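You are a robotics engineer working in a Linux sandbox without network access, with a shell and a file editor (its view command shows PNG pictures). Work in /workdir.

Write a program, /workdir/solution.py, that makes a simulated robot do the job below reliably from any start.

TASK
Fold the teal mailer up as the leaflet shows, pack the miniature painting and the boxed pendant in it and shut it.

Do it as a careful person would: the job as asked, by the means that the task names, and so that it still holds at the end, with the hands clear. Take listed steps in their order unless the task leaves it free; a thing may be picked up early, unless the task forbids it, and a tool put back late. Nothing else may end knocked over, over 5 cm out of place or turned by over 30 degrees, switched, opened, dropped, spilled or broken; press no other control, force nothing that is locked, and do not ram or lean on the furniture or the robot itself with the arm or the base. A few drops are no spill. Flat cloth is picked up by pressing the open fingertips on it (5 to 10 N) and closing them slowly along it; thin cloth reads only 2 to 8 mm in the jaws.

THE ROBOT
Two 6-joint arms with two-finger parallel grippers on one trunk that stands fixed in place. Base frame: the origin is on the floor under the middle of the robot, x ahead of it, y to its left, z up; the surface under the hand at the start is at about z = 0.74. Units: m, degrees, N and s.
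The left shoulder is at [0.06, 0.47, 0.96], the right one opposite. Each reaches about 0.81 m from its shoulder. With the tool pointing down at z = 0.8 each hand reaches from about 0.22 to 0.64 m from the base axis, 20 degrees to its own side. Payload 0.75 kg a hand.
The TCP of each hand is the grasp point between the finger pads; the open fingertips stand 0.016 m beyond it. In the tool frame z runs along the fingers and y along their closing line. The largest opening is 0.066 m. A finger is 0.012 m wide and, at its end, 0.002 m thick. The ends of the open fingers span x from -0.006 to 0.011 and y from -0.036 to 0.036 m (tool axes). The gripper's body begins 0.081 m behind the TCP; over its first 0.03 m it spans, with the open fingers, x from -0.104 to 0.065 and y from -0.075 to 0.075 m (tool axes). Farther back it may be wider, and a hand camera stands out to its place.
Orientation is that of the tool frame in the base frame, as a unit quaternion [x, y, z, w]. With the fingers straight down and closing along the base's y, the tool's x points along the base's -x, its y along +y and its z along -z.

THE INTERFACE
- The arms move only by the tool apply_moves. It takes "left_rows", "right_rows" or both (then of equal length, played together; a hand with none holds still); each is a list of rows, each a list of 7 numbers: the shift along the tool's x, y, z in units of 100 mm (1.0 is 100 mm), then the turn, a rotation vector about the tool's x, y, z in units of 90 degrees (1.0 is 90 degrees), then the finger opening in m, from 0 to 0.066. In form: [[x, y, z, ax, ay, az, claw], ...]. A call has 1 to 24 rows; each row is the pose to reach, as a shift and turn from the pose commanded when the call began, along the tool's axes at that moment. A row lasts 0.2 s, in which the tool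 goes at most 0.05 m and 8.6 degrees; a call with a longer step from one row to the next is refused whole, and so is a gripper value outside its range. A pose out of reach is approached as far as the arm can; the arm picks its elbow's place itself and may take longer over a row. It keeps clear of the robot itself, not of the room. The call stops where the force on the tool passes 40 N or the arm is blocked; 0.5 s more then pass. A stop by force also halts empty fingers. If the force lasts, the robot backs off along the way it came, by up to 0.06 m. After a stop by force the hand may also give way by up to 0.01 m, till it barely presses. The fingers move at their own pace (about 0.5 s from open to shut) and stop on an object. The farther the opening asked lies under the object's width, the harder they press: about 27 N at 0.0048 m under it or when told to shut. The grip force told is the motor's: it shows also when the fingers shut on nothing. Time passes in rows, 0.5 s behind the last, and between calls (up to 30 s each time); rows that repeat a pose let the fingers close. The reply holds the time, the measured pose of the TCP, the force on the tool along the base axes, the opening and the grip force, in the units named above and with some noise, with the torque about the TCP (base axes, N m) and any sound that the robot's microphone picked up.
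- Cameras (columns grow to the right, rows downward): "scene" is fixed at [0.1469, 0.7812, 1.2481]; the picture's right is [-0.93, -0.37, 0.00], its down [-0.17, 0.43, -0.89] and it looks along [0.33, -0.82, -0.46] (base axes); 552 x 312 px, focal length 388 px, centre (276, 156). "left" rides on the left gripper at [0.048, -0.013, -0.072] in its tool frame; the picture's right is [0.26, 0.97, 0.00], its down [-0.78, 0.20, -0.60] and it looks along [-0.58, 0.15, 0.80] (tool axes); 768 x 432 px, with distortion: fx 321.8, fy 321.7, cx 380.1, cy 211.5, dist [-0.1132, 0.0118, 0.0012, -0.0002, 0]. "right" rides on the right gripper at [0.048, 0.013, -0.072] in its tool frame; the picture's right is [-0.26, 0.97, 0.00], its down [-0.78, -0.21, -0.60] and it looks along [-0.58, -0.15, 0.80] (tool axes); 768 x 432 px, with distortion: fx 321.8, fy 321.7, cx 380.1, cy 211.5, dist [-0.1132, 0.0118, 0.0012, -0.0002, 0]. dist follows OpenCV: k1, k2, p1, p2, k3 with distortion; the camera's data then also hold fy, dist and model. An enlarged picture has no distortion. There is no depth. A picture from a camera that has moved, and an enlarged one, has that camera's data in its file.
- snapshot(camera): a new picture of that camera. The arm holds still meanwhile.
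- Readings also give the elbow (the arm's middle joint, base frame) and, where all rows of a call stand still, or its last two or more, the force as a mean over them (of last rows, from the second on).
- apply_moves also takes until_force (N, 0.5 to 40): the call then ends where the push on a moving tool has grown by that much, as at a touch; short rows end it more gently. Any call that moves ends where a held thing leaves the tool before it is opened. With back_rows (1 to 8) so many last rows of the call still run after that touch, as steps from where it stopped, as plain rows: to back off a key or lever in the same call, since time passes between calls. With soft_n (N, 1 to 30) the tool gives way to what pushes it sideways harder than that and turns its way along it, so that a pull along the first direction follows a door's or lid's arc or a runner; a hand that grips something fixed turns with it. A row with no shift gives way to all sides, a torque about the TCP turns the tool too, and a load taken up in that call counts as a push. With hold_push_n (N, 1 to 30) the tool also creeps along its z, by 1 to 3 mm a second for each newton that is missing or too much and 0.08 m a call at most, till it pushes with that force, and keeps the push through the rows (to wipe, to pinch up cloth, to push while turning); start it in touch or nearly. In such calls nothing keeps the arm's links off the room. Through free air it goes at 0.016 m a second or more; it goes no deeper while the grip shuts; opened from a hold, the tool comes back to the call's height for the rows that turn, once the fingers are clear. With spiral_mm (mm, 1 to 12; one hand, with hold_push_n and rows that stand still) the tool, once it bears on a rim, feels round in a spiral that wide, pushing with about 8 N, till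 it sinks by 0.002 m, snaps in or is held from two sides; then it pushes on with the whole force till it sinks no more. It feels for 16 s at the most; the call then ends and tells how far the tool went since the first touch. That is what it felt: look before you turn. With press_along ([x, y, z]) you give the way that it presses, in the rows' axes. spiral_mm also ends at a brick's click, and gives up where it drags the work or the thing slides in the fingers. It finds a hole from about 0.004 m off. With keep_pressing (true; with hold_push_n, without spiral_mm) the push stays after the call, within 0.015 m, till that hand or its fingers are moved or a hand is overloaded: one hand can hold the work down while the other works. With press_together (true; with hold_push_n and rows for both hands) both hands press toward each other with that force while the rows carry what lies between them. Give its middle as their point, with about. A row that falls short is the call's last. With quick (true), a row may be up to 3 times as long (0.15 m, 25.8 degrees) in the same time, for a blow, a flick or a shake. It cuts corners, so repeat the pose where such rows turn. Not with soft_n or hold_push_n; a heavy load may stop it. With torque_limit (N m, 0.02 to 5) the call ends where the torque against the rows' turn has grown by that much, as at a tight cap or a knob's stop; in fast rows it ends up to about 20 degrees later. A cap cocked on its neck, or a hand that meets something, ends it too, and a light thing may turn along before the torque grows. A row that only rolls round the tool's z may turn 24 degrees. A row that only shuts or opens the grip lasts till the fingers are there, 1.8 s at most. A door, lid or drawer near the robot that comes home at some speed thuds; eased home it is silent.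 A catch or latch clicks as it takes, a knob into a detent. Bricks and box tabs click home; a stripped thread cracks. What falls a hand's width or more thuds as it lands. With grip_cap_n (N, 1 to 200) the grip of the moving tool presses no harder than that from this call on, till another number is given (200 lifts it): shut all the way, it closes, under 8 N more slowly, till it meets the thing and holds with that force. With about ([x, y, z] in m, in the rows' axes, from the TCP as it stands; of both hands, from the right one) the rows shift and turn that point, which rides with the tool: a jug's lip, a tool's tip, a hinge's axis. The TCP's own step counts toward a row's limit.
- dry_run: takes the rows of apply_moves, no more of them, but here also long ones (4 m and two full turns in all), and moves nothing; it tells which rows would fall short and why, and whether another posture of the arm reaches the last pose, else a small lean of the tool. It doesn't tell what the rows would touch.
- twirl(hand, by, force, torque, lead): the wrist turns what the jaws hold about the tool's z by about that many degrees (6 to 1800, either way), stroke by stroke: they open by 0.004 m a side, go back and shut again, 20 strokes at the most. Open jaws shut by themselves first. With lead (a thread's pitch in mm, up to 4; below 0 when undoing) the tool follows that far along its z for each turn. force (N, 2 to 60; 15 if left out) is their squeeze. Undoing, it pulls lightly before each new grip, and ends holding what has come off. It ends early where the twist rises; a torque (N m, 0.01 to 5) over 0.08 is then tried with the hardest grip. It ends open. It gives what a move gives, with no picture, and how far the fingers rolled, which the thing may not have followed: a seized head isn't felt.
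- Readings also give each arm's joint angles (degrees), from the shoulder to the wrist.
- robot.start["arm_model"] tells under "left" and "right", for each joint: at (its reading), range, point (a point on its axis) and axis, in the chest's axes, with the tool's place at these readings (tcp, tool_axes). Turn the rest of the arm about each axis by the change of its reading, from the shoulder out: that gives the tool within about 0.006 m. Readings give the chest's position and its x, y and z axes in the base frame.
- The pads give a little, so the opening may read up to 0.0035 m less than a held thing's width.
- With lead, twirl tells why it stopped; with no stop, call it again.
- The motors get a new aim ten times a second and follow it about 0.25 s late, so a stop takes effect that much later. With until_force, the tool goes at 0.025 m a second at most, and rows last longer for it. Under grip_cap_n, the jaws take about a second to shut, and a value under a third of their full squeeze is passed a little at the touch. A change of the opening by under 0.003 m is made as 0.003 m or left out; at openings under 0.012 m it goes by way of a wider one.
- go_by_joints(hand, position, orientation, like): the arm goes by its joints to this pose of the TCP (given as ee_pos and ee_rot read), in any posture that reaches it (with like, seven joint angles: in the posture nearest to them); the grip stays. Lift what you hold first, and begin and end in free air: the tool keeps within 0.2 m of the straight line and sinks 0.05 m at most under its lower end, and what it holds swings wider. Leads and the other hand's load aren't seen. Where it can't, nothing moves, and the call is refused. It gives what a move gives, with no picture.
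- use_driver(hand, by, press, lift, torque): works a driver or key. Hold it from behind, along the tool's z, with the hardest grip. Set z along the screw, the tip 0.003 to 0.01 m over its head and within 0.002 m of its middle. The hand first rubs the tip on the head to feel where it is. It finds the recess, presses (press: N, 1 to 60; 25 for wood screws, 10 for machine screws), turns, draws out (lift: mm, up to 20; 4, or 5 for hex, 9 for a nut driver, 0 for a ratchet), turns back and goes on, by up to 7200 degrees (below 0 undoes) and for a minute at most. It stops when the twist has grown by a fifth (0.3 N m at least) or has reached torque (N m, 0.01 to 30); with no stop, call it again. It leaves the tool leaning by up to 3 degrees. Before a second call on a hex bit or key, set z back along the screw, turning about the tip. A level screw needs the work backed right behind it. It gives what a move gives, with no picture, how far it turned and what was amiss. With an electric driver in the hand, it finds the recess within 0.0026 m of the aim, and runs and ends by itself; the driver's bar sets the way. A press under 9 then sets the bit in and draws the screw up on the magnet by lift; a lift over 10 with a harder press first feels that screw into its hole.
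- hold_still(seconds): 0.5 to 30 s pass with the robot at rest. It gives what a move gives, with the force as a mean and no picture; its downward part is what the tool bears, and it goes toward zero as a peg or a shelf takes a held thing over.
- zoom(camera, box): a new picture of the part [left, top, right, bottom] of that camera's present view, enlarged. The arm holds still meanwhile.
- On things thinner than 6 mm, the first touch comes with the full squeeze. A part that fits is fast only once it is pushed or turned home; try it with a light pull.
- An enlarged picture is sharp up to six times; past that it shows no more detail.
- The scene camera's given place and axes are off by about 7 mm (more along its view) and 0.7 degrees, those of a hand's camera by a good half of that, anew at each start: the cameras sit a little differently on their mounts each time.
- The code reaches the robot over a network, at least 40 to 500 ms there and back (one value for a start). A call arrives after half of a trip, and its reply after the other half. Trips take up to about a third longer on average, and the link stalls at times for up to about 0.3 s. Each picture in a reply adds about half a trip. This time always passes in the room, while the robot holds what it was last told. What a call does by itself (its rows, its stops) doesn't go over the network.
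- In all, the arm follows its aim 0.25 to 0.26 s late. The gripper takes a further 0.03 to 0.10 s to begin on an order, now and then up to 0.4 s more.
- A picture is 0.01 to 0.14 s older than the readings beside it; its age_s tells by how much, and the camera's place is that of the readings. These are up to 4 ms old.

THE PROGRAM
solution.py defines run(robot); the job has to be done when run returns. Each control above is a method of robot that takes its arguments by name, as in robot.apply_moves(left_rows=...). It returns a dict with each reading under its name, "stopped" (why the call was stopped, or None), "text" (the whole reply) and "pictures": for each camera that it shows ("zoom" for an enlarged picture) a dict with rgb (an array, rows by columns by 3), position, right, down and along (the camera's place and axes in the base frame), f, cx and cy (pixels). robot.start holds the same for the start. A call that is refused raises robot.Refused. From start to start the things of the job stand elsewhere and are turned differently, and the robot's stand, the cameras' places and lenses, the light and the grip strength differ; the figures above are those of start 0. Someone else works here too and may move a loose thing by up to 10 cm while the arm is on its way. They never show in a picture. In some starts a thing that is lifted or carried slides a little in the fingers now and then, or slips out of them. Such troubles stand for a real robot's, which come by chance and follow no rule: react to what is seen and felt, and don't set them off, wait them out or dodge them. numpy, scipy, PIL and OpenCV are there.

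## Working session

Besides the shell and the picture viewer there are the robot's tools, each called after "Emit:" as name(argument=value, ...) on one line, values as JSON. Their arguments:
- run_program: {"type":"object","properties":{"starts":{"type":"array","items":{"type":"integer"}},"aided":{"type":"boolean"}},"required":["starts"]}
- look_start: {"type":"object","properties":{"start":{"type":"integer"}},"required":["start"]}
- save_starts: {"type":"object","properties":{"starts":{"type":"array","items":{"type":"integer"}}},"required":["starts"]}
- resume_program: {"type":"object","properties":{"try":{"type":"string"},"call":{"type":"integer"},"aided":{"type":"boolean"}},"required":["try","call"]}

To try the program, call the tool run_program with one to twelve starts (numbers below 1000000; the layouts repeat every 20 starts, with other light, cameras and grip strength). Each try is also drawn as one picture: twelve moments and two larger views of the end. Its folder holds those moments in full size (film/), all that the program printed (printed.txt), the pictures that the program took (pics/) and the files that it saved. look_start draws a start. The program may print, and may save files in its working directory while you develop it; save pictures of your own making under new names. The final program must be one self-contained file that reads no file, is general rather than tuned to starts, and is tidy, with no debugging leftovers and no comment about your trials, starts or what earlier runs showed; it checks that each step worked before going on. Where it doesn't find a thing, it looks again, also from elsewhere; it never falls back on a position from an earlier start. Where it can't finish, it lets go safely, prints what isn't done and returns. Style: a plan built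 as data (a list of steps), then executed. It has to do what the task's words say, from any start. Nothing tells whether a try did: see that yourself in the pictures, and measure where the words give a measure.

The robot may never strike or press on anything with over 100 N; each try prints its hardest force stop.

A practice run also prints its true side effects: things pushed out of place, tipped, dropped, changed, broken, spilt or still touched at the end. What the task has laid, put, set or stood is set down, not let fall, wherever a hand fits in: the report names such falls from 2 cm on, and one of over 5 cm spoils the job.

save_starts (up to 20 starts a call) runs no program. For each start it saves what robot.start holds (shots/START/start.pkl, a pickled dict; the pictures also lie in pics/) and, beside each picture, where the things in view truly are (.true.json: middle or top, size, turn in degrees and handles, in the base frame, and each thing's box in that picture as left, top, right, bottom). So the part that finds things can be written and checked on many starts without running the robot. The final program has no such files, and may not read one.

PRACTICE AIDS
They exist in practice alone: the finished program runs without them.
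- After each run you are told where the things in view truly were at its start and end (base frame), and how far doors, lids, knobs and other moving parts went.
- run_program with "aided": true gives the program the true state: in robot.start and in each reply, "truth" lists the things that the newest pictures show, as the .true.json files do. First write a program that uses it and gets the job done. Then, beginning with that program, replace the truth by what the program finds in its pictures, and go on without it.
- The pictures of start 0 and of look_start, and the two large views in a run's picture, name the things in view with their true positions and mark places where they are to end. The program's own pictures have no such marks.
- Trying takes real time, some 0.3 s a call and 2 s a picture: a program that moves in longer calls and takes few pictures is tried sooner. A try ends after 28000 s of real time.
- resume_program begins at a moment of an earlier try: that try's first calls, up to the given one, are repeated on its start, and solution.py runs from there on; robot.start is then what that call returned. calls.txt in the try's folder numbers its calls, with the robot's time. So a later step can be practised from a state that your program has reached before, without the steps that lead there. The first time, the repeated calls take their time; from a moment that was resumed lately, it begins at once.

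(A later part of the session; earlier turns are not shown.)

```bash
cd /workdir; cat dev/bench.py
```

```text
ARM_SPREAD = np.r_[np.radians([2, 1, 1, 3.5, 2, 2]), np.repeat([0.004, 0.005, 0.004, 0.007], 3)]
SCENE_SPREAD = np.r_[np.full(12, 1e-4), np.repeat([0.008, 0.012], 3)]
# For the right hand: fingertip (x, distance to its side, height), the camera's heading, where to and how far it leans.
SURVEY_POSES = [((0.32, 0.14, 0.17), 15, 270, 0), ((0.32, 0.15, 0.10), 0, 270, 45), ((0.35, 0.19, 0.10), 75, 345, 45),
                ((0.42, 0.19, 0.14), 165, 180, 45), ((0.46, 0.23, 0.17), 195, 255, 45)]
LOOKOUTS = [(0.32, 0.20, 0.17), (0.28, 0.21, 0.12), (0.38, 0.24, 0.20)]
SIDE_LOOKOUT = (0.32, 0.26, 0.17)
ITEM_LOOKOUTS = [(0.30, 0.28, 0.20), (0.30, 0.42, 0.20), (0.42, 0.34, 0.20)]
REACHING_IN = (270, 19, 90)
# Ways to keep the mailer in place with one hand: its lean, its opening, how hard it presses down, and its way to the
# spot, which is the last point.
HOLDS = {'front': ((49, 36, 175), 0.0, 22, [(100, 0, 110), (6, 22, 60), (6, 22, 12), (6, 22, 3)]),
         'middle': ((-40, 4, 56), 0.0, 22, [(120, -10, 120), (2, -4, 80), (2, -4, 12), (2, -4, 3)]),
         'wall': ((12, 39, 137), 0.0, 22, [(160, -15, 120), (122, -12, 50), (122, -12, 12), (122, -12, 3)]),
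         'inside': ((-35, 10, 89), 0.0, 22, [(190, -15, 130), (56, -14, 90), (46, -10, 12), (46, -10, 3)]),
         'box': ((270, 17, 90), 0.05, 22, [(130, -40, 150), (9, -24, 90), (9, -3, 12), (9, 0, 3)]),
         'behind': ((30, 55, 120), 0.0, 0, [(170, 70, 100), (100, 85, 55), (8, 70, 45), (8, 56, 45)])}
CELL, CORNER = 0.004, np.array([0.1, -0.62])


def beside(hand, x, y, z):
    return np.array([x, -hand.side * y, TABLE + z])


def leaning(camera, toward, by):
    """Tool axes: fingers down, the camera at this heading, then the whole leant over."""
    return turn(heading(toward + 90), by) @ yawed(camera) @ np.diag([1, -1, -1.0])


def facing(tip, target):
    """Tool axes at which the camera sees the target clear of the fingers."""
    back = tip - target
    toward = np.degrees(np.arctan2(back[1], back[0]))
    return leaning(toward, toward, np.degrees(np.arccos(unit(back)[2])) - 6)


class Frame:
    """The mailer's axes for one hand, in mm and degrees: x toward that hand's side, y toward the lid."""

    def __init__(self, mailer, side):
        self.mailer, self.side = mailer, side

    @property
    def axes(self):
        return yawed(self.mailer.yaw) * [self.side, 1, 1]

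    def along(self, *vector):
        return self.axes @ np.ravel(vector)

    def at(self, *point):
        return self.mailer.centre + self.along(*point) / 1000

    def local(self, point):
        return self.axes.T @ (point - self.mailer.centre) * 1000

    def lean(self, toward, by, camera):
        return self.axes @ leaning(camera, toward, by) * [1, self.side, 1]

    def tool(self, line, back, aside, camera):
        """Closing along this heading, leant back toward it and aside (+90), the camera on that side (1) or not (-1)."""
        return (self.axes @ yawed(line) @ turn([0, 1, 0], back) @ turn([1, 0, 0], -aside) @ leaning(90 * camera, 0, 0)
                * [1, self.side, 1])


class Bench(Arms):
    """The arms, and what the cameras tell of the things before them."""

    def __init__(self, robot):
        super().__init__(robot)
        self.mailer = Thing('mailer', teal, 3, mailer_parts(), cut=True)
        self.items = {item.name: item for item in (Item('miniature painting', purple, 51, 76, 17),
                                                   Item('boxed pendant', pink, 52, 52, 18))}
        for hand in self.hands.values():
            hand.box = Frame(self.mailer, hand.side)
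        self.scene_trim = np.zeros(18)
        self.overview = View(robot.start['pictures']['scene'], self.scene_trim)
        self.holder = self.holding = None   # the hand that pins the mailer, and how
        self.watching = set()   # hands that wait at a lookout
        self.loose = set()      # hinges that may drift
        self.doubts = {}        # hinges that have been worked: the angles that they may now have
        self.fresh = False      # whether nothing has moved since the last look

    def play(self, paths, **options):
        self.watching -= set(paths)
        self.fresh = False
        super().play(paths, **options)

    def withdraw(self, *hands, lookout=LOOKOUTS[0], target=None):
        target = self.mailer.centre * [1, 0.5, 1] + [0.02, 0, 0.03] if target is None else target
        moves = []
        for hand in hands:
            hand.finger, hand.squeeze = 0, 0.0
            tip = beside(hand, *lookout)
            moves.append((hand, tip, facing(tip, target), OPEN))
        if moves:
            self.fly(*moves)
        self.watching |= set(hands)

    def release(self):
        hand, self.holder = self.holder, None
        if hand:
            self.go(hand, (None,), *[(hand.box.at(point),) for point in HOLDS[self.holding][3][2::-1]])
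            self.withdraw(hand)

    def hand_view(self, hand):
        return View(self.take(self.robot.snapshot(camera=hand.name))['pictures'][hand.name], hand.trim, hand)

    def scene_view(self, thing, margin):
        """The scene camera's picture, enlarged round this thing."""
        uv = self.overview.pixels(thing.placed(thing.rims))
        pad = margin * self.overview.f / np.linalg.norm(thing.centre - self.overview.place)
        size = np.array(self.overview.rgb.shape[:0:-1])
        low = np.clip(uv.min(0) - pad, 0, size - 50)
        box = [int(v) for v in (*low, *np.clip(uv.max(0) + pad, low + 50, size))]
        return View(self.take(self.robot.zoom(camera='scene', box=box))['pictures']['zoom'], self.scene_trim)

    def find_blank(self, views):
        blank = self.mailer
        blank.state[:3] = 0.4, 0, -np.pi / 2
        blank.search(views, 0.24, 0.03, 180, 12)
        blank.search(views[:1], 0.04, 0.008, 12, 3)
        blank.fit(views[:1], self.spread(), (10, 5, 3))
        good, tried = blank.evidence(views[:1])
        return good > 0.5 * tried > 30

    def calibrate(self, views):
        """Learn the arms' and cameras' errors from pictures of the flat blank; tell whether they all agree."""
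        blank, known = self.mailer, self.mailer.state.copy()
        trims = [(hand.trim, ARM_SPREAD) for hand in self.hands.values()] + [(self.scene_trim, SCENE_SPREAD)]

        def agrees(view):
            good, tried = blank.evidence([view])
            return good > 0.7 * tried > 30

        for view in views:
            blank.search([view], 0.056, 0.008, 12, 3)
            angle, seen_at = known[2] - blank.state[2], blank.centre
            blank.state[:] = known
            view.slip[:] = *(blank.centre + rot_z(angle) @ (view.place - seen_at) - view.place), 0, 0, angle
            view.settle()
            blank.fit([view], np.full(len(known), 1e-4), (30, 20, 12, 6, 3), (0.03, 4))
        clear = [view for view in views if agrees(view)]
        if len(clear) < 7:
            return False
        blank.fit(clear, self.spread(), (4, 4), (0.005, 1), trims)
        blank.fit(clear, self.spread(), (4, 3), (0.0005, 0.15), trims)
        for view in views:
            view.settle(None if view in clear else 0)
        blank.fit(views, self.spread(), (8, 4, 3), (0.0005, 0.15), trims)
        self.overview.settle(0)
        sound = [view.side for view in views if agrees(view) and np.linalg.norm(view.slip[:3]) < 0.003]
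        return 0 in sound and min(sound.count(side) for side in HAND_OF) >= 4

    def map_table(self, views):
        """Find the table's near edge, and for each place on it how far the bare top goes on."""
        grid = np.dstack([*(np.mgrid[:175, :310] * CELL + CORNER[:, None, None]), np.full((175, 310), TABLE)])
        covered = np.zeros(grid.shape[:2], np.uint8)
        for thing in (self.mailer, *self.items.values()):
            for part in range(len(thing.names)):
                cells = (thing.placed(thing.rims[thing.rims[:, 0] == part])[:, 1::-1] - CORNER[::-1]) / CELL
                cv2.fillConvexPoly(covered, cv2.convexHull(np.int32(cells.round())), 1)
        covered = covered > 0
        near = ~covered & (np.linalg.norm(grid - self.mailer.centre - [0.05, 0, 0], axis=2) < 0.25)
        bare, seen = 0, 1e-6
        for view in views:
            uv = view.pixels(grid)
            r, g, b = (sample(channel, uv) for channel in view.rgb)
            shown = sample(1 - np.float32(view.machine), uv) > 0.99
            if (shown & near).sum() > 300:
                warmth = (r - b) / (r + g + b + 1)
                weight = shown / ((grid - view.place) ** 2).sum(2)
                bare, seen = bare + weight * (warmth > 0.55 * np.median(warmth[shown & near])), seen + weight
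        blocked = cv2.morphologyEx(np.uint8((bare < 0.45 * seen) & ~covered), cv2.MORPH_OPEN, disc(15))
        _, labels, stats, _ = cv2.connectedComponentsWithStats(blocked)
        blocked = (labels > 0) & (stats[labels, cv2.CC_STAT_AREA] > 300)
        self.edge = CORNER[0] + CELL * np.median(blocked[:, 80:230].argmin(0))
        blocked[grid[..., 0] < self.edge + 0.05] = False
        self.room = cv2.distanceTransform(np.uint8(~blocked), cv2.DIST_L2, 5) * CELL

    def room_at(self, points):
        return sample(self.room, ((points[..., :2] - CORNER) / CELL)[..., ::-1])

    def spread(self):
        return np.r_[0.02, 0.02, 0.1, [0.07 if name in self.loose else 0.003 for name in self.mailer.names[1:]]]

    def doubt(self, hinges, expected, options):
        """Note that these hinges are about to be worked, and at which angles they may end."""
        self.mailer.bend(hinges, expected)
        self.doubts[tuple(hinges)] = options
        self.loose |= set(hinges)

    def read_mailer(self, views):
        """Bring the mailer's state into line with these pictures, if they show it."""
        mailer, before, slip = self.mailer, self.mailer.state.copy(), (0.001, 0.2)
        open_hinges = [name for hinges in self.doubts for name in hinges]
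        sure = ~mailer.carried(open_hinges)
        tipped = [mailer.names.index('back wall')] * bool(5 < mailer['back wall'] < 60)    # the lid outweighs the base
        for search, mailer.lying in product((None, (0.024, 0.004, 8, 2), (0.13, 0.01, 40, 5)), (0, *tipped)):
            if search:
                mailer.search(views, *search)
            mailer.fit(views, self.spread(), (12, 6, 3), slip, only=sure)
            good, tried = mailer.evidence(views, sure)
            if good > 0.6 * tried > 25:
                break
            mailer.state[:], mailer.lying = before, 0
            for view in views:
                view.settle(0)
        else:
            return False
        for hinges in sorted(self.doubts, key=lambda names: mailer.names.index(names[0])):
            open_hinges = [name for name in open_hinges if name not in hinges]
            mailer.scan(views, hinges, self.doubts[hinges], mailer.carried(hinges) & ~mailer.carried(open_hinges))
        mailer.fit(views, self.spread(), (6, 3), slip)
        self.doubts, mailer.lying = {}, 0
        return True

    def look(self):
        """Find the mailer and its angles anew, from other lookouts too if need be."""
        for again, lookout in enumerate(LOOKOUTS):
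            if self.fresh:
                return
            watchers = [hand for hand in self.hands.values() if hand in self.watching]
            if again:
                self.withdraw(*watchers, lookout=lookout)
            views = [self.scene_view(self.mailer, 0.12 if again else 0.04), *map(self.hand_view, watchers)]
            self.fresh = self.read_mailer(views)
        if not self.fresh:
            raise Trouble('the mailer cannot be made out')

    def is_inside(self, item):
        return (abs(self.hands[1].box.local(item.centre)[:2]) < [85, 52]).all()

    def read_item(self, item, views, reach):
        """Find the item where it was or within this reach of there, on the table or in the mailer."""
        best = before = 0.45, item.state.copy(), item.floor
        for moved in (False, True):
            if moved:
                item.search(views, reach, 0.012, item.symmetry / 2, 30)
                item.search(views, 0.012, 0.003, 24, 6)
            item.floor = TABLE + self.mailer.thickness * self.is_inside(item)
            item.fit(views, [0.01, 0.01, 0.2], (32, 16, 8, 4), (0.001, 0.2))
            good, tried = item.evidence(views, radius=4)
            if tried > 33 and good / tried > best[0] + 0.15 * (not moved):
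                best = good / tried, item.state.copy(), item.floor
            item.state[:] = before[1]
            for view in views:
                view.settle(0)
        _, item.state[:], item.floor = best
        return best is not before

    def find(self, item):
        """Look for the item where it was, then all over the table from several places, then in the mailer."""
        before = item.state.copy()
        if self.read_item(item, [self.scene_view(item, 0.12)], 0.12):
            if np.linalg.norm(item.state[:2] - before[:2]) < 0.02:
                item.state[:] = before
            return
        self.release()
        views, free = [], list(self.hands.values())
        for place in ITEM_LOOKOUTS:
            self.fly(*[(hand, beside(hand, *place), leaning(180, 0, 0), OPEN) for hand in free])
            views += map(self.hand_view, free)
            found = self.find_anywhere(item, views)
            if found:
                break
        self.withdraw(*free)
        if not found and self.mailer['back wall'] > 45:
            self.fly((free[0], free[0].box.at(125, -60, 120), free[0].box.lean(*REACHING_IN)))
            found = self.peek(free[0], item)
        if not found:
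            raise Trouble(f'the {item.name} cannot be found')

    def peek(self, hand, item):
        """Look into the mailer from above; tell whether the item is there."""
        self.fly((hand, hand.box.at(15, -24, 116), hand.box.lean(*REACHING_IN), OPEN))
        if not self.is_inside(item):
            item.state[:2] = self.mailer.state[:2]
        found = self.read_item(item, [self.hand_view(hand)], 0.06)
        self.fly((hand, hand.box.at(100, -50, 140)))
        self.withdraw(hand)
        return found

    def find_anywhere(self, item, views):
        for y in sorted((0.36, 0, -0.36), key=lambda y: abs(y - item.state[1])):
            item.state[:2] = 0.39, y
            if self.read_item(item, views, 0.204):
                return True
        return False
```

```bash
cd /workdir; sed -n 1,420p dev/job.py
```

```text
X, Y, Z = np.eye(3)
FRONT_HINGE, BACK_HINGE = ((0, -51.4, 1.5), -X), ((0, 51.6, 1.5), X)
SIDE_HINGE, INNER_HINGE = ((88.3, 0, 1.5), -Y), ((149, 0, 1.5), -Y)
DRAG_SPOTS = [(118, 0), (118, 35), (118, -35), (103, 76), (103, -76), (55, 150)]
# Where the wrists (of the hand that lifts the lid, and of the other) and the lowest parts of the hands get to
# while the front and back wall are raised.
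LEAD_WRISTS = [(154, 187, 216), (89, 118, 178), (170, -70, 290)]
OTHER_WRISTS = [(-13, -13, 215), (-32, -60, 250), (-100, -15, 240)]
LOW_PARTS = [(-7, -160), (-62, -160)]
STAND = 0.186
LID_ANGLES = [(lid, flap) for lid, flap in product(range(-5, 95, 3), range(24, 113, 8)) if lid < 66 or 165 < lid + flap < 184]
SIDE_ANGLES = [(outer, rolled, rolled) for outer in range(0, 91, 10) for rolled in (8, 25, 45, 60, 75, 89)]


def swung(hinge, point, deg):
    origin, axis = hinge
    return origin + turn(axis, deg) @ (np.array(point, float) - origin)


def posed(points, poses):
    """These points (mm, mailer frame) at each pose (x, y, yaw) of the mailer."""
    c, s = np.cos(poses[..., 2:]), np.sin(poses[..., 2:])
    x, y, z = np.divide([(*p, 0)[:3] for p in points], 1000).T
    return np.stack([poses[..., :1] + c * x - s * y, poses[..., 1:2] + s * x + c * y, TABLE + z + 0 * c], -1)


def up(deg):
    """Along a flap that is tipped this far from upright toward the front."""
    return np.array([0, -sin(deg), cos(deg)])


def squared(R, item):
    """By how many degrees these tool axes have to turn to close across the item."""
    turned = np.degrees(item.state[2] - np.arctan2(R[1, 1], R[0, 1]))
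    return (turned + item.symmetry / 2) % item.symmetry - item.symmetry / 2


def side_hinges(hand):
    return [f'{hand.name} {part}' for part in ('outer wall', 'wall top', 'inner wall')]


class Job(Bench):
    """The steps of the job, and the tests that tell whether each is done."""

    def __init__(self, robot):
        super().__init__(robot)
        self.outline = np.unique(self.mailer.rims[::6, 1:3] * 1000, axis=0)
        self.surveyed, self.lead = False, 1
        self.places, self.slots, self.clicks_before = {}, {}, {}

    # Getting ready

    def survey(self):
        hands = list(self.hands.values())
        for trim in (self.scene_trim, *(hand.trim for hand in hands)):
            trim[:] = 0
        for hand in hands:
            hand.restart(hand.command)
        self.overview = View(self.take(self.robot.snapshot(camera='scene'))['pictures']['scene'], self.scene_trim)
        first = [self.overview, *map(self.hand_view, hands)]
        if not self.find_blank(first):
            raise Trouble('the flat mailer cannot be found')
        shift = np.clip(0.6 * (self.mailer.centre - [0.35, 0, TABLE]), [0, -0.05, 0], [0.04, 0.05, 0])
        views = []
        for tip, camera, toward, by in SURVEY_POSES:
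            self.fly(*[(hand, beside(hand, *tip) + shift, leaning(hand.side * camera + 180, hand.side * toward, by), OPEN)
                       for hand in hands])
            views += map(self.hand_view, hands)
        views.append(self.scene_view(self.mailer, 0.04))
        if not self.calibrate(views):
            raise Trouble('the pictures of the mailer do not agree')
        for hand in hands:
            hand.restart(hand.command)
        for view in first:
            view.settle(0)
        self.withdraw(*hands)
        for item in self.items.values():
            if not self.find_anywhere(item, first + views[:2]):
                self.find(item)
        self.map_table(first + views)
        self.choose_places()
        self.surveyed = True

    def choose_places(self):
        """Where the mailer is to lie while its walls are raised and afterwards, clear of all else and within reach."""
        home = np.array([max(0.355, self.edge + 0.06), 0, -np.pi / 2])
        poses = home + np.mgrid[-0.05:0.021:0.005, -0.1:0.101:0.01, -0.5:0.51:0.05].reshape(3, -1).T
        scores = {}
        for lead in (1, -1):
            reach = [np.linalg.norm(posed(np.multiply(wrists, [lead, 1, 1]), poses) - shoulder(side), axis=2).max(1)
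                     for side, wrists in ((lead, LEAD_WRISTS), (-lead, OTHER_WRISTS))]
            p, R = forward(-lead, self.hands[-lead].joints(np.array([0.27, 0, TABLE + 0.02]), leaning(90 * lead, 0, 0)))
            misread = (p - 0.095 * R[:, 2])[0] - 0.27
            margins = [0.585 - np.maximum(*reach), self.room_at(posed(self.outline, poses)).min(1) - 0.008,
                       posed(np.multiply(LOW_PARTS, [lead, 1]), poses)[..., 0].min(1) + misread - STAND - 0.003,
                       poses[:, 0] - self.edge - 0.05]
            scores[lead] = np.min(margins, 0).clip(None, 0.006) - 0.02 * np.linalg.norm((poses - home) * [1, 1, 0.2], axis=1)
        self.lead = max(scores, key=lambda lead: scores[lead].max())
        self.places = {'flat': poses[scores[self.lead].argmax()], 'home': home}
        for item, slot in zip(sorted(self.items.values(), key=lambda item: item.state[1]), (31, -31)):
            self.slots[item] = slot

    def route(self, place):
        """Poses on the mailer's way there, bowed toward the robot as far as other things call for."""
        start, t = self.mailer.state[:3], np.linspace(0, 1, 23)[:, None]
        way = self.places[place] - start
        routes = np.array([start + way * t - np.sin(np.pi * t) * [bow, 0, 0]
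                           for bow in np.arange(0, min(0.061, 0.001 + 0.5 * np.linalg.norm(way * [1, 1, 0.2])), 0.01)])
        room = self.room_at(posed(self.outline, routes)).min(2)[:, 1:-1].clip(0, 0.024)
        return routes[(room.sum(1) * (place == 'flat')).round(3).argmax()]

    def clearance(self, points, item):
        """How far the item, at these places, keeps from where the mailer and the fingers still have to go."""
        walls_up = self.mailer['back wall'] > 45
        poses = self.route('home') if walls_up else np.r_[self.route('flat'), [self.places['home']]]
        swept = posed([p for p in self.outline if p[1] < 110 or not walls_up], poses).reshape(-1, 3)
        fingers = posed([(x, y) for x in (-262, -230, 230, 262) for y in (-30, 0)], self.places['home'])
        return np.linalg.norm(points[:, None, :2] - np.r_[swept, fingers][:, :2], axis=2).min(1) - item.radius

    def is_handy(self, item):
        x, y = item.state[:2]
        return 0.35 < x < 0.48 and 0.22 < abs(y) < 0.5 and abs(squared(leaning(0, 0, 0), item)) < 25

    def lies_ready(self, name):
        item = self.items[name]
        self.look()
        self.find(item)
        return self.is_handy(item) and self.clearance(item.centre[None], item)[0] > 0.006

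    def parking_place(self, hand, item):
        spots = np.mgrid[0.36:0.46:0.01, 0.26:0.48:0.01, TABLE:1].reshape(3, -1).T * [1, -hand.side, 1]
        margins = [self.clearance(spots, item) - 0.012, self.room_at(spots) - item.radius, spots[:, 0] - self.edge - 0.055,
                   *(np.linalg.norm(spots - other.centre, axis=1) - 0.11 for other in self.items.values() if other is not item)]
        return spots[(np.min(margins, 0).clip(None, 0.008) - 0.02 * np.linalg.norm(spots - [0.38, 0, TABLE], axis=1)).argmax()]

    def move_aside(self, name):
        item = self.items[name]
        hand = self.hands[-1 if item.state[1] > 0 else 1]
        place = self.parking_place(hand, item)
        R = leaning(180, 0, np.interp(item.state[0], [0.24, 0.31, 0.48, 0.56], [25, 0, 0, -25]))
        self.pick(hand, item, R)
        self.go(hand, (hand.aim() + 0.012 * Z,), speed=0.006)
        self.fly((hand, place + 0.018 * Z, R))
        self.set_down(hand, place)
        self.go(hand, (place + 0.08 * Z,), speed=0.02)
        self.withdraw(hand)

    def pick(self, hand, item, R):
        """Grip the item with the tool leant as in R, and turned as little from R as will do."""
        def grip():
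            return yawed(squared(R, item)) @ R

        hand.finger = 0
        clear_of_lid = hand.box.along(0, -0.035, 0) * (item.floor > TABLE)
        self.fly((hand, item.centre + 0.11 * Z + clear_of_lid, grip(), OPEN))
        for height, leeway in ((0.045, 0.035), (0.03, 0.008)):
            before = item.centre
            if not self.read_item(item, [self.hand_view(hand), self.scene_view(item, 0.1)], 0.12):
                raise Trouble(f'the {item.name} is not under the hand')
            if np.linalg.norm(item.centre - before) > leeway:
                raise Trouble(f'the {item.name} has been moved')
            self.fly((hand, item.centre + height * Z, grip()))
        self.go(hand, (item.centre + 0.006 * Z,), speed=0.008)
        hand.squeeze = 0.02
        self.go(hand, (None, None, item.width), rest=3)
        if not -0.007 < hand.opening - item.width < 0.003:
            raise Trouble(f'the {item.name} is not in the fingers')
        hand.load, item.floor = item, TABLE

    def set_down(self, hand, place):
        self.go(hand, (place + 0.005 * Z,), speed=0.004, rest=1)
        item, hand.load, hand.squeeze = hand.load, None, 0.0
        item.state[:3] = *place[:2], np.arctan2(*hand.goal[1][1::-1, 1])
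        self.go(hand, (None, None, item.width + 0.008), rest=2)

    def lies_at(self, place, leeway=0.008):
        self.look()
        off = self.mailer.state[:3] - self.places[place]
        return max(np.hypot(*off[:2]), 0.145 * abs(off[2])) < leeway

    def drag(self, place):
        """Slide the mailer along under a fingertip of each hand."""
        self.release()
        route, walls_up = self.route(place), self.mailer['front wall'] > 3
        route = route[abs(route[:, 2] - route[0, 2]) < 0.62]
        spots = [(side * x, y) for x, y in DRAG_SPOTS[:1 if walls_up else None] for side in HAND_OF]
        tracks = posed(spots, route).transpose(1, 0, 2) + 0.003 * Z
        margin = {side: np.minimum(tracks[..., 0] - 0.27,
                                   0.57 - np.linalg.norm(tracks + [0, -0.09 * side, 0.2] - shoulder(side), axis=2)).min(1)
                  for side in HAND_OF}
        apart = (tracks[:, None, :, 1] - tracks[None, :, :, 1]).min(2)
        score = np.minimum(np.minimum.outer(margin[-1], margin[1]), apart - 0.14).clip(None, 0.01) + 0.01 * apart
        paths = {}
        for hand, k in zip(self.hands.values(), np.unravel_index(score.argmax(), score.shape)):
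            way = unit(np.gradient(tracks[k], axis=0))
            paths[hand] = [(p, yawed(np.degrees(pose[2]) + 90 if walls_up else 0) @ leaning(180, -90 * hand.side, 25), 0.0,
                            5.3 * d - 12 * Z) for p, d, pose in zip(tracks[k], way, route)]
            hand.finger = 0
        for height in (0.06, 0.012):
            self.fly(*[(hand, stops[0][0] + height * Z, *stops[0][1:3]) for hand, stops in paths.items()])
        if self.has_shifted():
            raise Trouble('the mailer has been moved')
        self.play({hand: hand.path([stops[0][:1], (None, None, None, -12 * Z)], 0.005, rest=1) for hand, stops in paths.items()})
        self.play({hand: hand.path(stops[:1], 1) for hand, stops in paths.items()})
        self.play(paths)
        self.mailer.state[:3] = route[-1]
        for _ in range(2):
            self.play({hand: hand.path([(None, None, None, hand.push + np.clip(0.7 * hand.missing_push(), -4, 4) * [1, 1, 0])])
                       for hand in paths})
        self.play({hand: hand.path([(None, None, None, -12 * Z), (None,), (hand.aim() + 0.07 * Z,)]) for hand in paths})
        self.withdraw(*paths)

    def has_shifted(self):
        before = self.mailer.state[:3].copy()
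        self.look()
        return np.linalg.norm((self.mailer.state[:3] - before) * [1, 1, 0.12]) > 0.007

    # Holding and pushing

    def worker(self, side, hold):
        """The hand on this side, once the other one pins the mailer."""
        hand, (lean, gap, push, way) = self.hands[-side], HOLDS[hold]
        if (self.holder, self.holding) != (hand, hold):
            self.release()
            self.look()
            box, hand.finger = hand.box, 0
            self.fly((hand, box.at(way[0]), box.lean(*lean), gap))
            self.fly((hand, box.at(way[1])))
            if self.has_shifted():
                self.fly((hand, box.at(way[1]), box.lean(*lean)))
            self.fly((hand, box.at(way[2])))
            self.go(hand, (box.at(way[3]),), speed=0.005)
            self.go(hand, (None, None, None, -push * Z), rest=1)
            self.holder, self.holding = hand, hold
        self.look()
        if np.linalg.norm(hand.box.local(hand.tip())[:2] - way[3][:2]) > 12:
            raise Trouble('the holding finger is not on its spot')
        return self.hands[side]

    def braced(self, hand, *stops, speed):
        """Go through the stops while the holding hand leans against the push."""
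        paths, holder = {hand: hand.path(stops, speed)}, self.holder
        if holder:
            paths[holder] = [(holder.aim(), holder.goal[1], holder.gap, np.r_[-0.7 * push[:2], holder.push[2]])
                             for *_, push in paths[hand]]
        self.play(paths)

    def track(self, hand, stops, speed, most):
        """Go through the stops, adding what force was missing at the one before."""
        extra = np.zeros(3)
        for p, R, gap, push in stops:
            self.braced(hand, (p, R, gap, push + extra), speed=speed)
            extra = np.clip(extra + 0.65 * hand.missing_push(), -most, most)
            if np.linalg.norm(hand.tip() - hand.aim()) > 0.016:
                raise Trouble(f'the {hand.name} hand is held up')

    def catch(self, hand, edge, outward, R, push):
        """Set an open finger down beside a flap's edge and press it against the edge."""
        box, out, edge = hand.box, 7 * heading(outward), np.array([*edge, 0.0])
        hand.lead_with(R, box.along(out))
        self.fly((hand, box.at(edge + out + 40 * Z), R, OPEN))
        self.fly((hand, box.at(edge + out + 6 * Z)))
        self.go(hand, (box.at(edge + out - Z), None, None, -3 * Z), speed=0.003)
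        edge[2] = min(box.local(hand.tip())[2] - 0.8, 2)
        self.braced(hand, (box.at(edge), None, None, box.along(push) * min(1, 5 / np.linalg.norm(push)) - 3 * Z),
                    (None, None, None, box.along(push) - 4 * Z), speed=0.03)

    def is_bent(self, name, least):
        self.look()
        return self.mailer[name] >= least

    def is_lifted(self, name, x, y, least):
        self.look()
        return self.mailer.point(name, x, y)[2] >= TABLE + least / 1000

    # The front and back wall

    def crease_front_wall(self):
        hand = self.worker(-self.lead, 'front')
        box, edge, way = hand.box, (32, -110.3, -1), heading(100)
        self.fly((hand, box.at(120, -80, 110), box.tool(270, 4, 0, -1), OPEN))
        self.doubt(['front wall'], 7, range(0, 31, 3))
        self.catch(hand, edge[:2], 270, box.tool(270, 4, 0, -1), 13 * way)
        for angle, force in ((8, 13), (16, 13), (22, 12.7), (28, 11.8)):
            self.braced(hand, (box.at(swung(FRONT_HINGE, edge, angle)), None, None, box.along(way) * force), speed=0.004)
        self.braced(hand, (box.at(swung(FRONT_HINGE, edge, 20)),), (box.at(32, -120, 12),), speed=0.005)
        self.go(hand, (box.at(32, -120, 50),))
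        self.withdraw(hand)

    def fold_front_wall(self):
        hand = self.worker(-self.lead, 'front')
        box, start = hand.box, min(self.mailer['front wall'], 55)
        overlap = min(swung(FRONT_HINGE, (32, -110.3, 0), start)[2] - 3, 7)

        def stop(angle):
            point = (swung(FRONT_HINGE, (32, -110.3, 0), angle) - overlap * Z if angle < 90 else
                     swung(FRONT_HINGE, (32, overlap - 108.4, 0), angle))
            force = 2 if angle == start else np.interp(angle, [45, 60, 90, 150], [6, 5, 4.5, 2])
            return (box.at(point), box.tool(270, np.interp(angle, [60, 90], [4, 0]), np.interp(angle, [45, 100], [0, 20]), -1),
                    np.interp(angle, [80, 110], [OPEN, 0.03]), box.along(force * Y))

        p, R, *_ = stop(start)
        hand.lead_with(R, box.along(-Y))
        self.fly((hand, box.at(120, -80, 110), R, OPEN))
        self.fly((hand, p + box.along(0, -0.009, 0.04)))
        self.fly((hand, p + box.along(0, -0.009, 0.006)))
        self.go(hand, (p + box.along(0, -0.008, 0),), speed=0.005)
        self.doubt(['front wall'], 83, range(0, 106, 3))
        self.loose |= {'left front ear', 'right front ear'}
        for angle in np.arange(start, 58, 10):
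            self.braced(hand, stop(angle), speed=0.005)
        self.track(hand, map(stop, (*range(65, 140, 10), 141, 144)), 0.006, 10)
        self.dwell(9)
        self.braced(hand, *[stop(angle)[:3] for angle in (130, 110, 90, 75)], speed=0.01)
        self.go(hand, (hand.aim() + box.along(0, -0.01, 0.05),))
        self.withdraw(hand)

    def behind_lid(self, box, angle, force=0, overlap=15):
        """The stop at which a finger behind the lid wing's edge holds back wall and lid at this angle."""
        point = (swung(BACK_HINGE, (97, 196.8, 0), angle) - overlap * Z if angle < 90 else
                 swung(BACK_HINGE, (97, 196.8 - overlap, 0), angle))
        R = box.tool(np.interp(angle, [10, 70], [70, 90]), np.interp(angle, [0, 25, 50, 90, 100, 135], [6, 10, 10, 0, 0, 12]),
                     np.interp(angle, [20, 90], [-12, -25]), 1)
        return (box.at(point), R, np.interp(angle, [105, 130], [OPEN, 0.03]),
                box.along(heading(np.interp(angle, [20, 70], [248, 262]))) * force)

    def reach_behind_lid(self, hand, angle):
        box = hand.box
        p, R, *_ = self.behind_lid(box, angle)
        hand.lead_with(R, box.along(Y))
        self.fly((hand, box.at(200, 60, 130), R, OPEN))
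        self.fly((hand, p + box.along(0.05, 0, 0.02)))
        self.fly((hand, p))

    def crease_back_wall(self):
        hand = self.worker(self.lead, 'middle')
        box, edge, way = hand.box, (95, 197.5, -1), heading(248)
        self.fly((hand, box.at(170, 120, 110), box.tool(70, 6, -12, 1), OPEN))
        self.doubt(['back wall'], 3, range(0, 25, 3))
        self.loose.add('lid')
        self.catch(hand, edge[:2], 70, box.tool(70, 6, -12, 1), 9 * way)
        for angle, force in ((8, 9), (16, 9), (22, 9), (28, 8), (33, 7)):
            self.braced(hand, (box.at(swung(BACK_HINGE, edge, angle)), None, None, box.along(way) * force), speed=0.006)
        self.dwell(2)
        self.braced(hand, (box.at(swung(BACK_HINGE, edge, 16)), None, None, box.along(way) * 4), (box.at(100, 208, 28),), speed=0.008)
        self.go(hand, (box.at(130, 205, 70),))
        self.withdraw(hand)

    def lift_back_wall(self):
        hand = self.worker(self.lead, 'middle')
        box, overlap = hand.box, np.clip(1000 * (self.mailer.point('lid', 0, 196.8)[2] - TABLE), 2, 15)
        self.fly((hand, box.at(170, 120, 110), box.tool(70, 6, -12, 1), OPEN))
        self.doubt(['back wall'], 30, range(0, 61, 3))
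        self.catch(hand, (97, 196.8), 70, box.tool(70, 6, -12, 1), 4 * heading(248))
        for angle in range(15, 80, 10):
            self.braced(hand, self.behind_lid(box, angle, np.interp(angle, [30, 45, 75], [5, 3, 1.5]),
                                              np.interp(angle, [45, 65], [overlap, 15])), speed=0.008)
        self.braced(hand, *[self.behind_lid(box, angle) for angle in (60, 45, 30)], speed=0.015)
        self.go(hand, (hand.aim() + box.along(0.06, 0, 0.03),))
        self.withdraw(hand)

    def fold_back_wall(self):
        hand = self.worker(self.lead, 'wall')
        box, start = hand.box, min(self.mailer['back wall'], 70)
        self.reach_behind_lid(hand, start - 6)
        self.doubt(['back wall'], 81, range(0, 106, 3))
        self.loose |= {'left back ear', 'right back ear'}
        for angle in (*np.arange(start + 12, 132, 14), 138, 144, 150):
            self.braced(hand, self.behind_lid(box, angle, np.interp(angle, [45, 60, 120, 145], [1, 1.3, 1, 0.5])), speed=0.012)
        self.dwell(12)
        self.braced(hand, *[self.behind_lid(box, angle) for angle in (130, 115, 100, 88, 78)], speed=0.015)
        self.go(hand, (hand.aim() + box.along(0.06, 0, 0.03),))
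        self.withdraw(hand)

    def straighten_front_wall(self, side):
        hand = self.worker(side, 'inside')
        box = hand.box
        self.fly((hand, box.at(190, -30, 90), box.lean(-20, 44, -79), 0.0))
        self.fly((hand, box.at(135, -85, 50)))
        self.fly((hand, box.at(76, -82, 28)))
        self.doubt(['front wall'], 84, range(60, 97, 3))
        self.go(hand, (box.at(76, -59, 28), None, None, box.along(2 * Y)), speed=0.006, rest=1)
        self.go(hand, (box.at(76, -80, 28),), (box.at(150, -85, 60),), speed=0.015)
        self.withdraw(hand)

    def straighten_back_wall(self, side):
        hand = self.worker(side, 'inside')
        box = hand.box
        self.reach_behind_lid(hand, 62)
        self.doubt(['back wall'], 82, range(60, 97, 3))
        self.go(hand, self.behind_lid(box, 78, 0.3), self.behind_lid(box, 92, 0.5), speed=0.012, rest=1)
        self.go(hand, self.behind_lid(box, 75), (self.behind_lid(box, 75)[0] + box.along(0.06, 0, 0.03),), speed=0.02)
        self.withdraw(hand)

    # The ears and the sides

    def fold_ear(self, side, end):
        hand = self.worker(side, 'inside')
        box, name, wall, front = hand.box, f'{hand.name} {end} ear', f'{end} wall', end == 'front'
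        sign, slope, start = -1 if front else 1, self.mailer[wall], np.clip(self.mailer[name] - 10, -10, 60)
        first, last = np.array([(-20, 44, -79), (3, 43, -160)] if front else [(25, 47, -11), (-25, 49, -117)], float)
        upward, inward = np.array([0, sign * cos(slope), sin(slope)]), np.array([0, -sign * sin(slope), cos(slope)])

        def stop(angle, off=0, force=0):
            out = sin(angle) * X - cos(angle) * inward
            off += np.interp(angle, [0, 40, 80, 152], [8, 5, 4, 6] if front else [6, 4, 4, 6])
            point = [85, 51.5 * sign, 1.5] + 15 * upward + 37 * (cos(angle) * X + sin(angle) * inward) + off * out
            return box.at(point), box.lean(*(first + (last - first) * np.clip(angle / 152, 0, 1))), 0.0, -box.along(out) * force

        p, R, *_ = stop(start, 3)
        self.fly((hand, box.at(200, 0, 110), R, 0.0))
        self.fly((hand, p + box.along(0.045, 0.002 * sign, 0.035)))
        self.fly((hand, p))
        self.doubt([wall], slope - 8, slope + np.arange(-21, 7, 3))
        self.doubt([name], 92, range(-15, 121, 3))
        self.go(hand, stop(start + 10, 0, 1), *[stop(angle, 0, 2) for angle in np.arange(start + 25, 80, 15)], speed=0.008)
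        self.go(hand, *[stop(angle, 0, 1.8) for angle in (90, 105, 120, 135, 150, 154)], speed=0.008)
        self.dwell(6)
```

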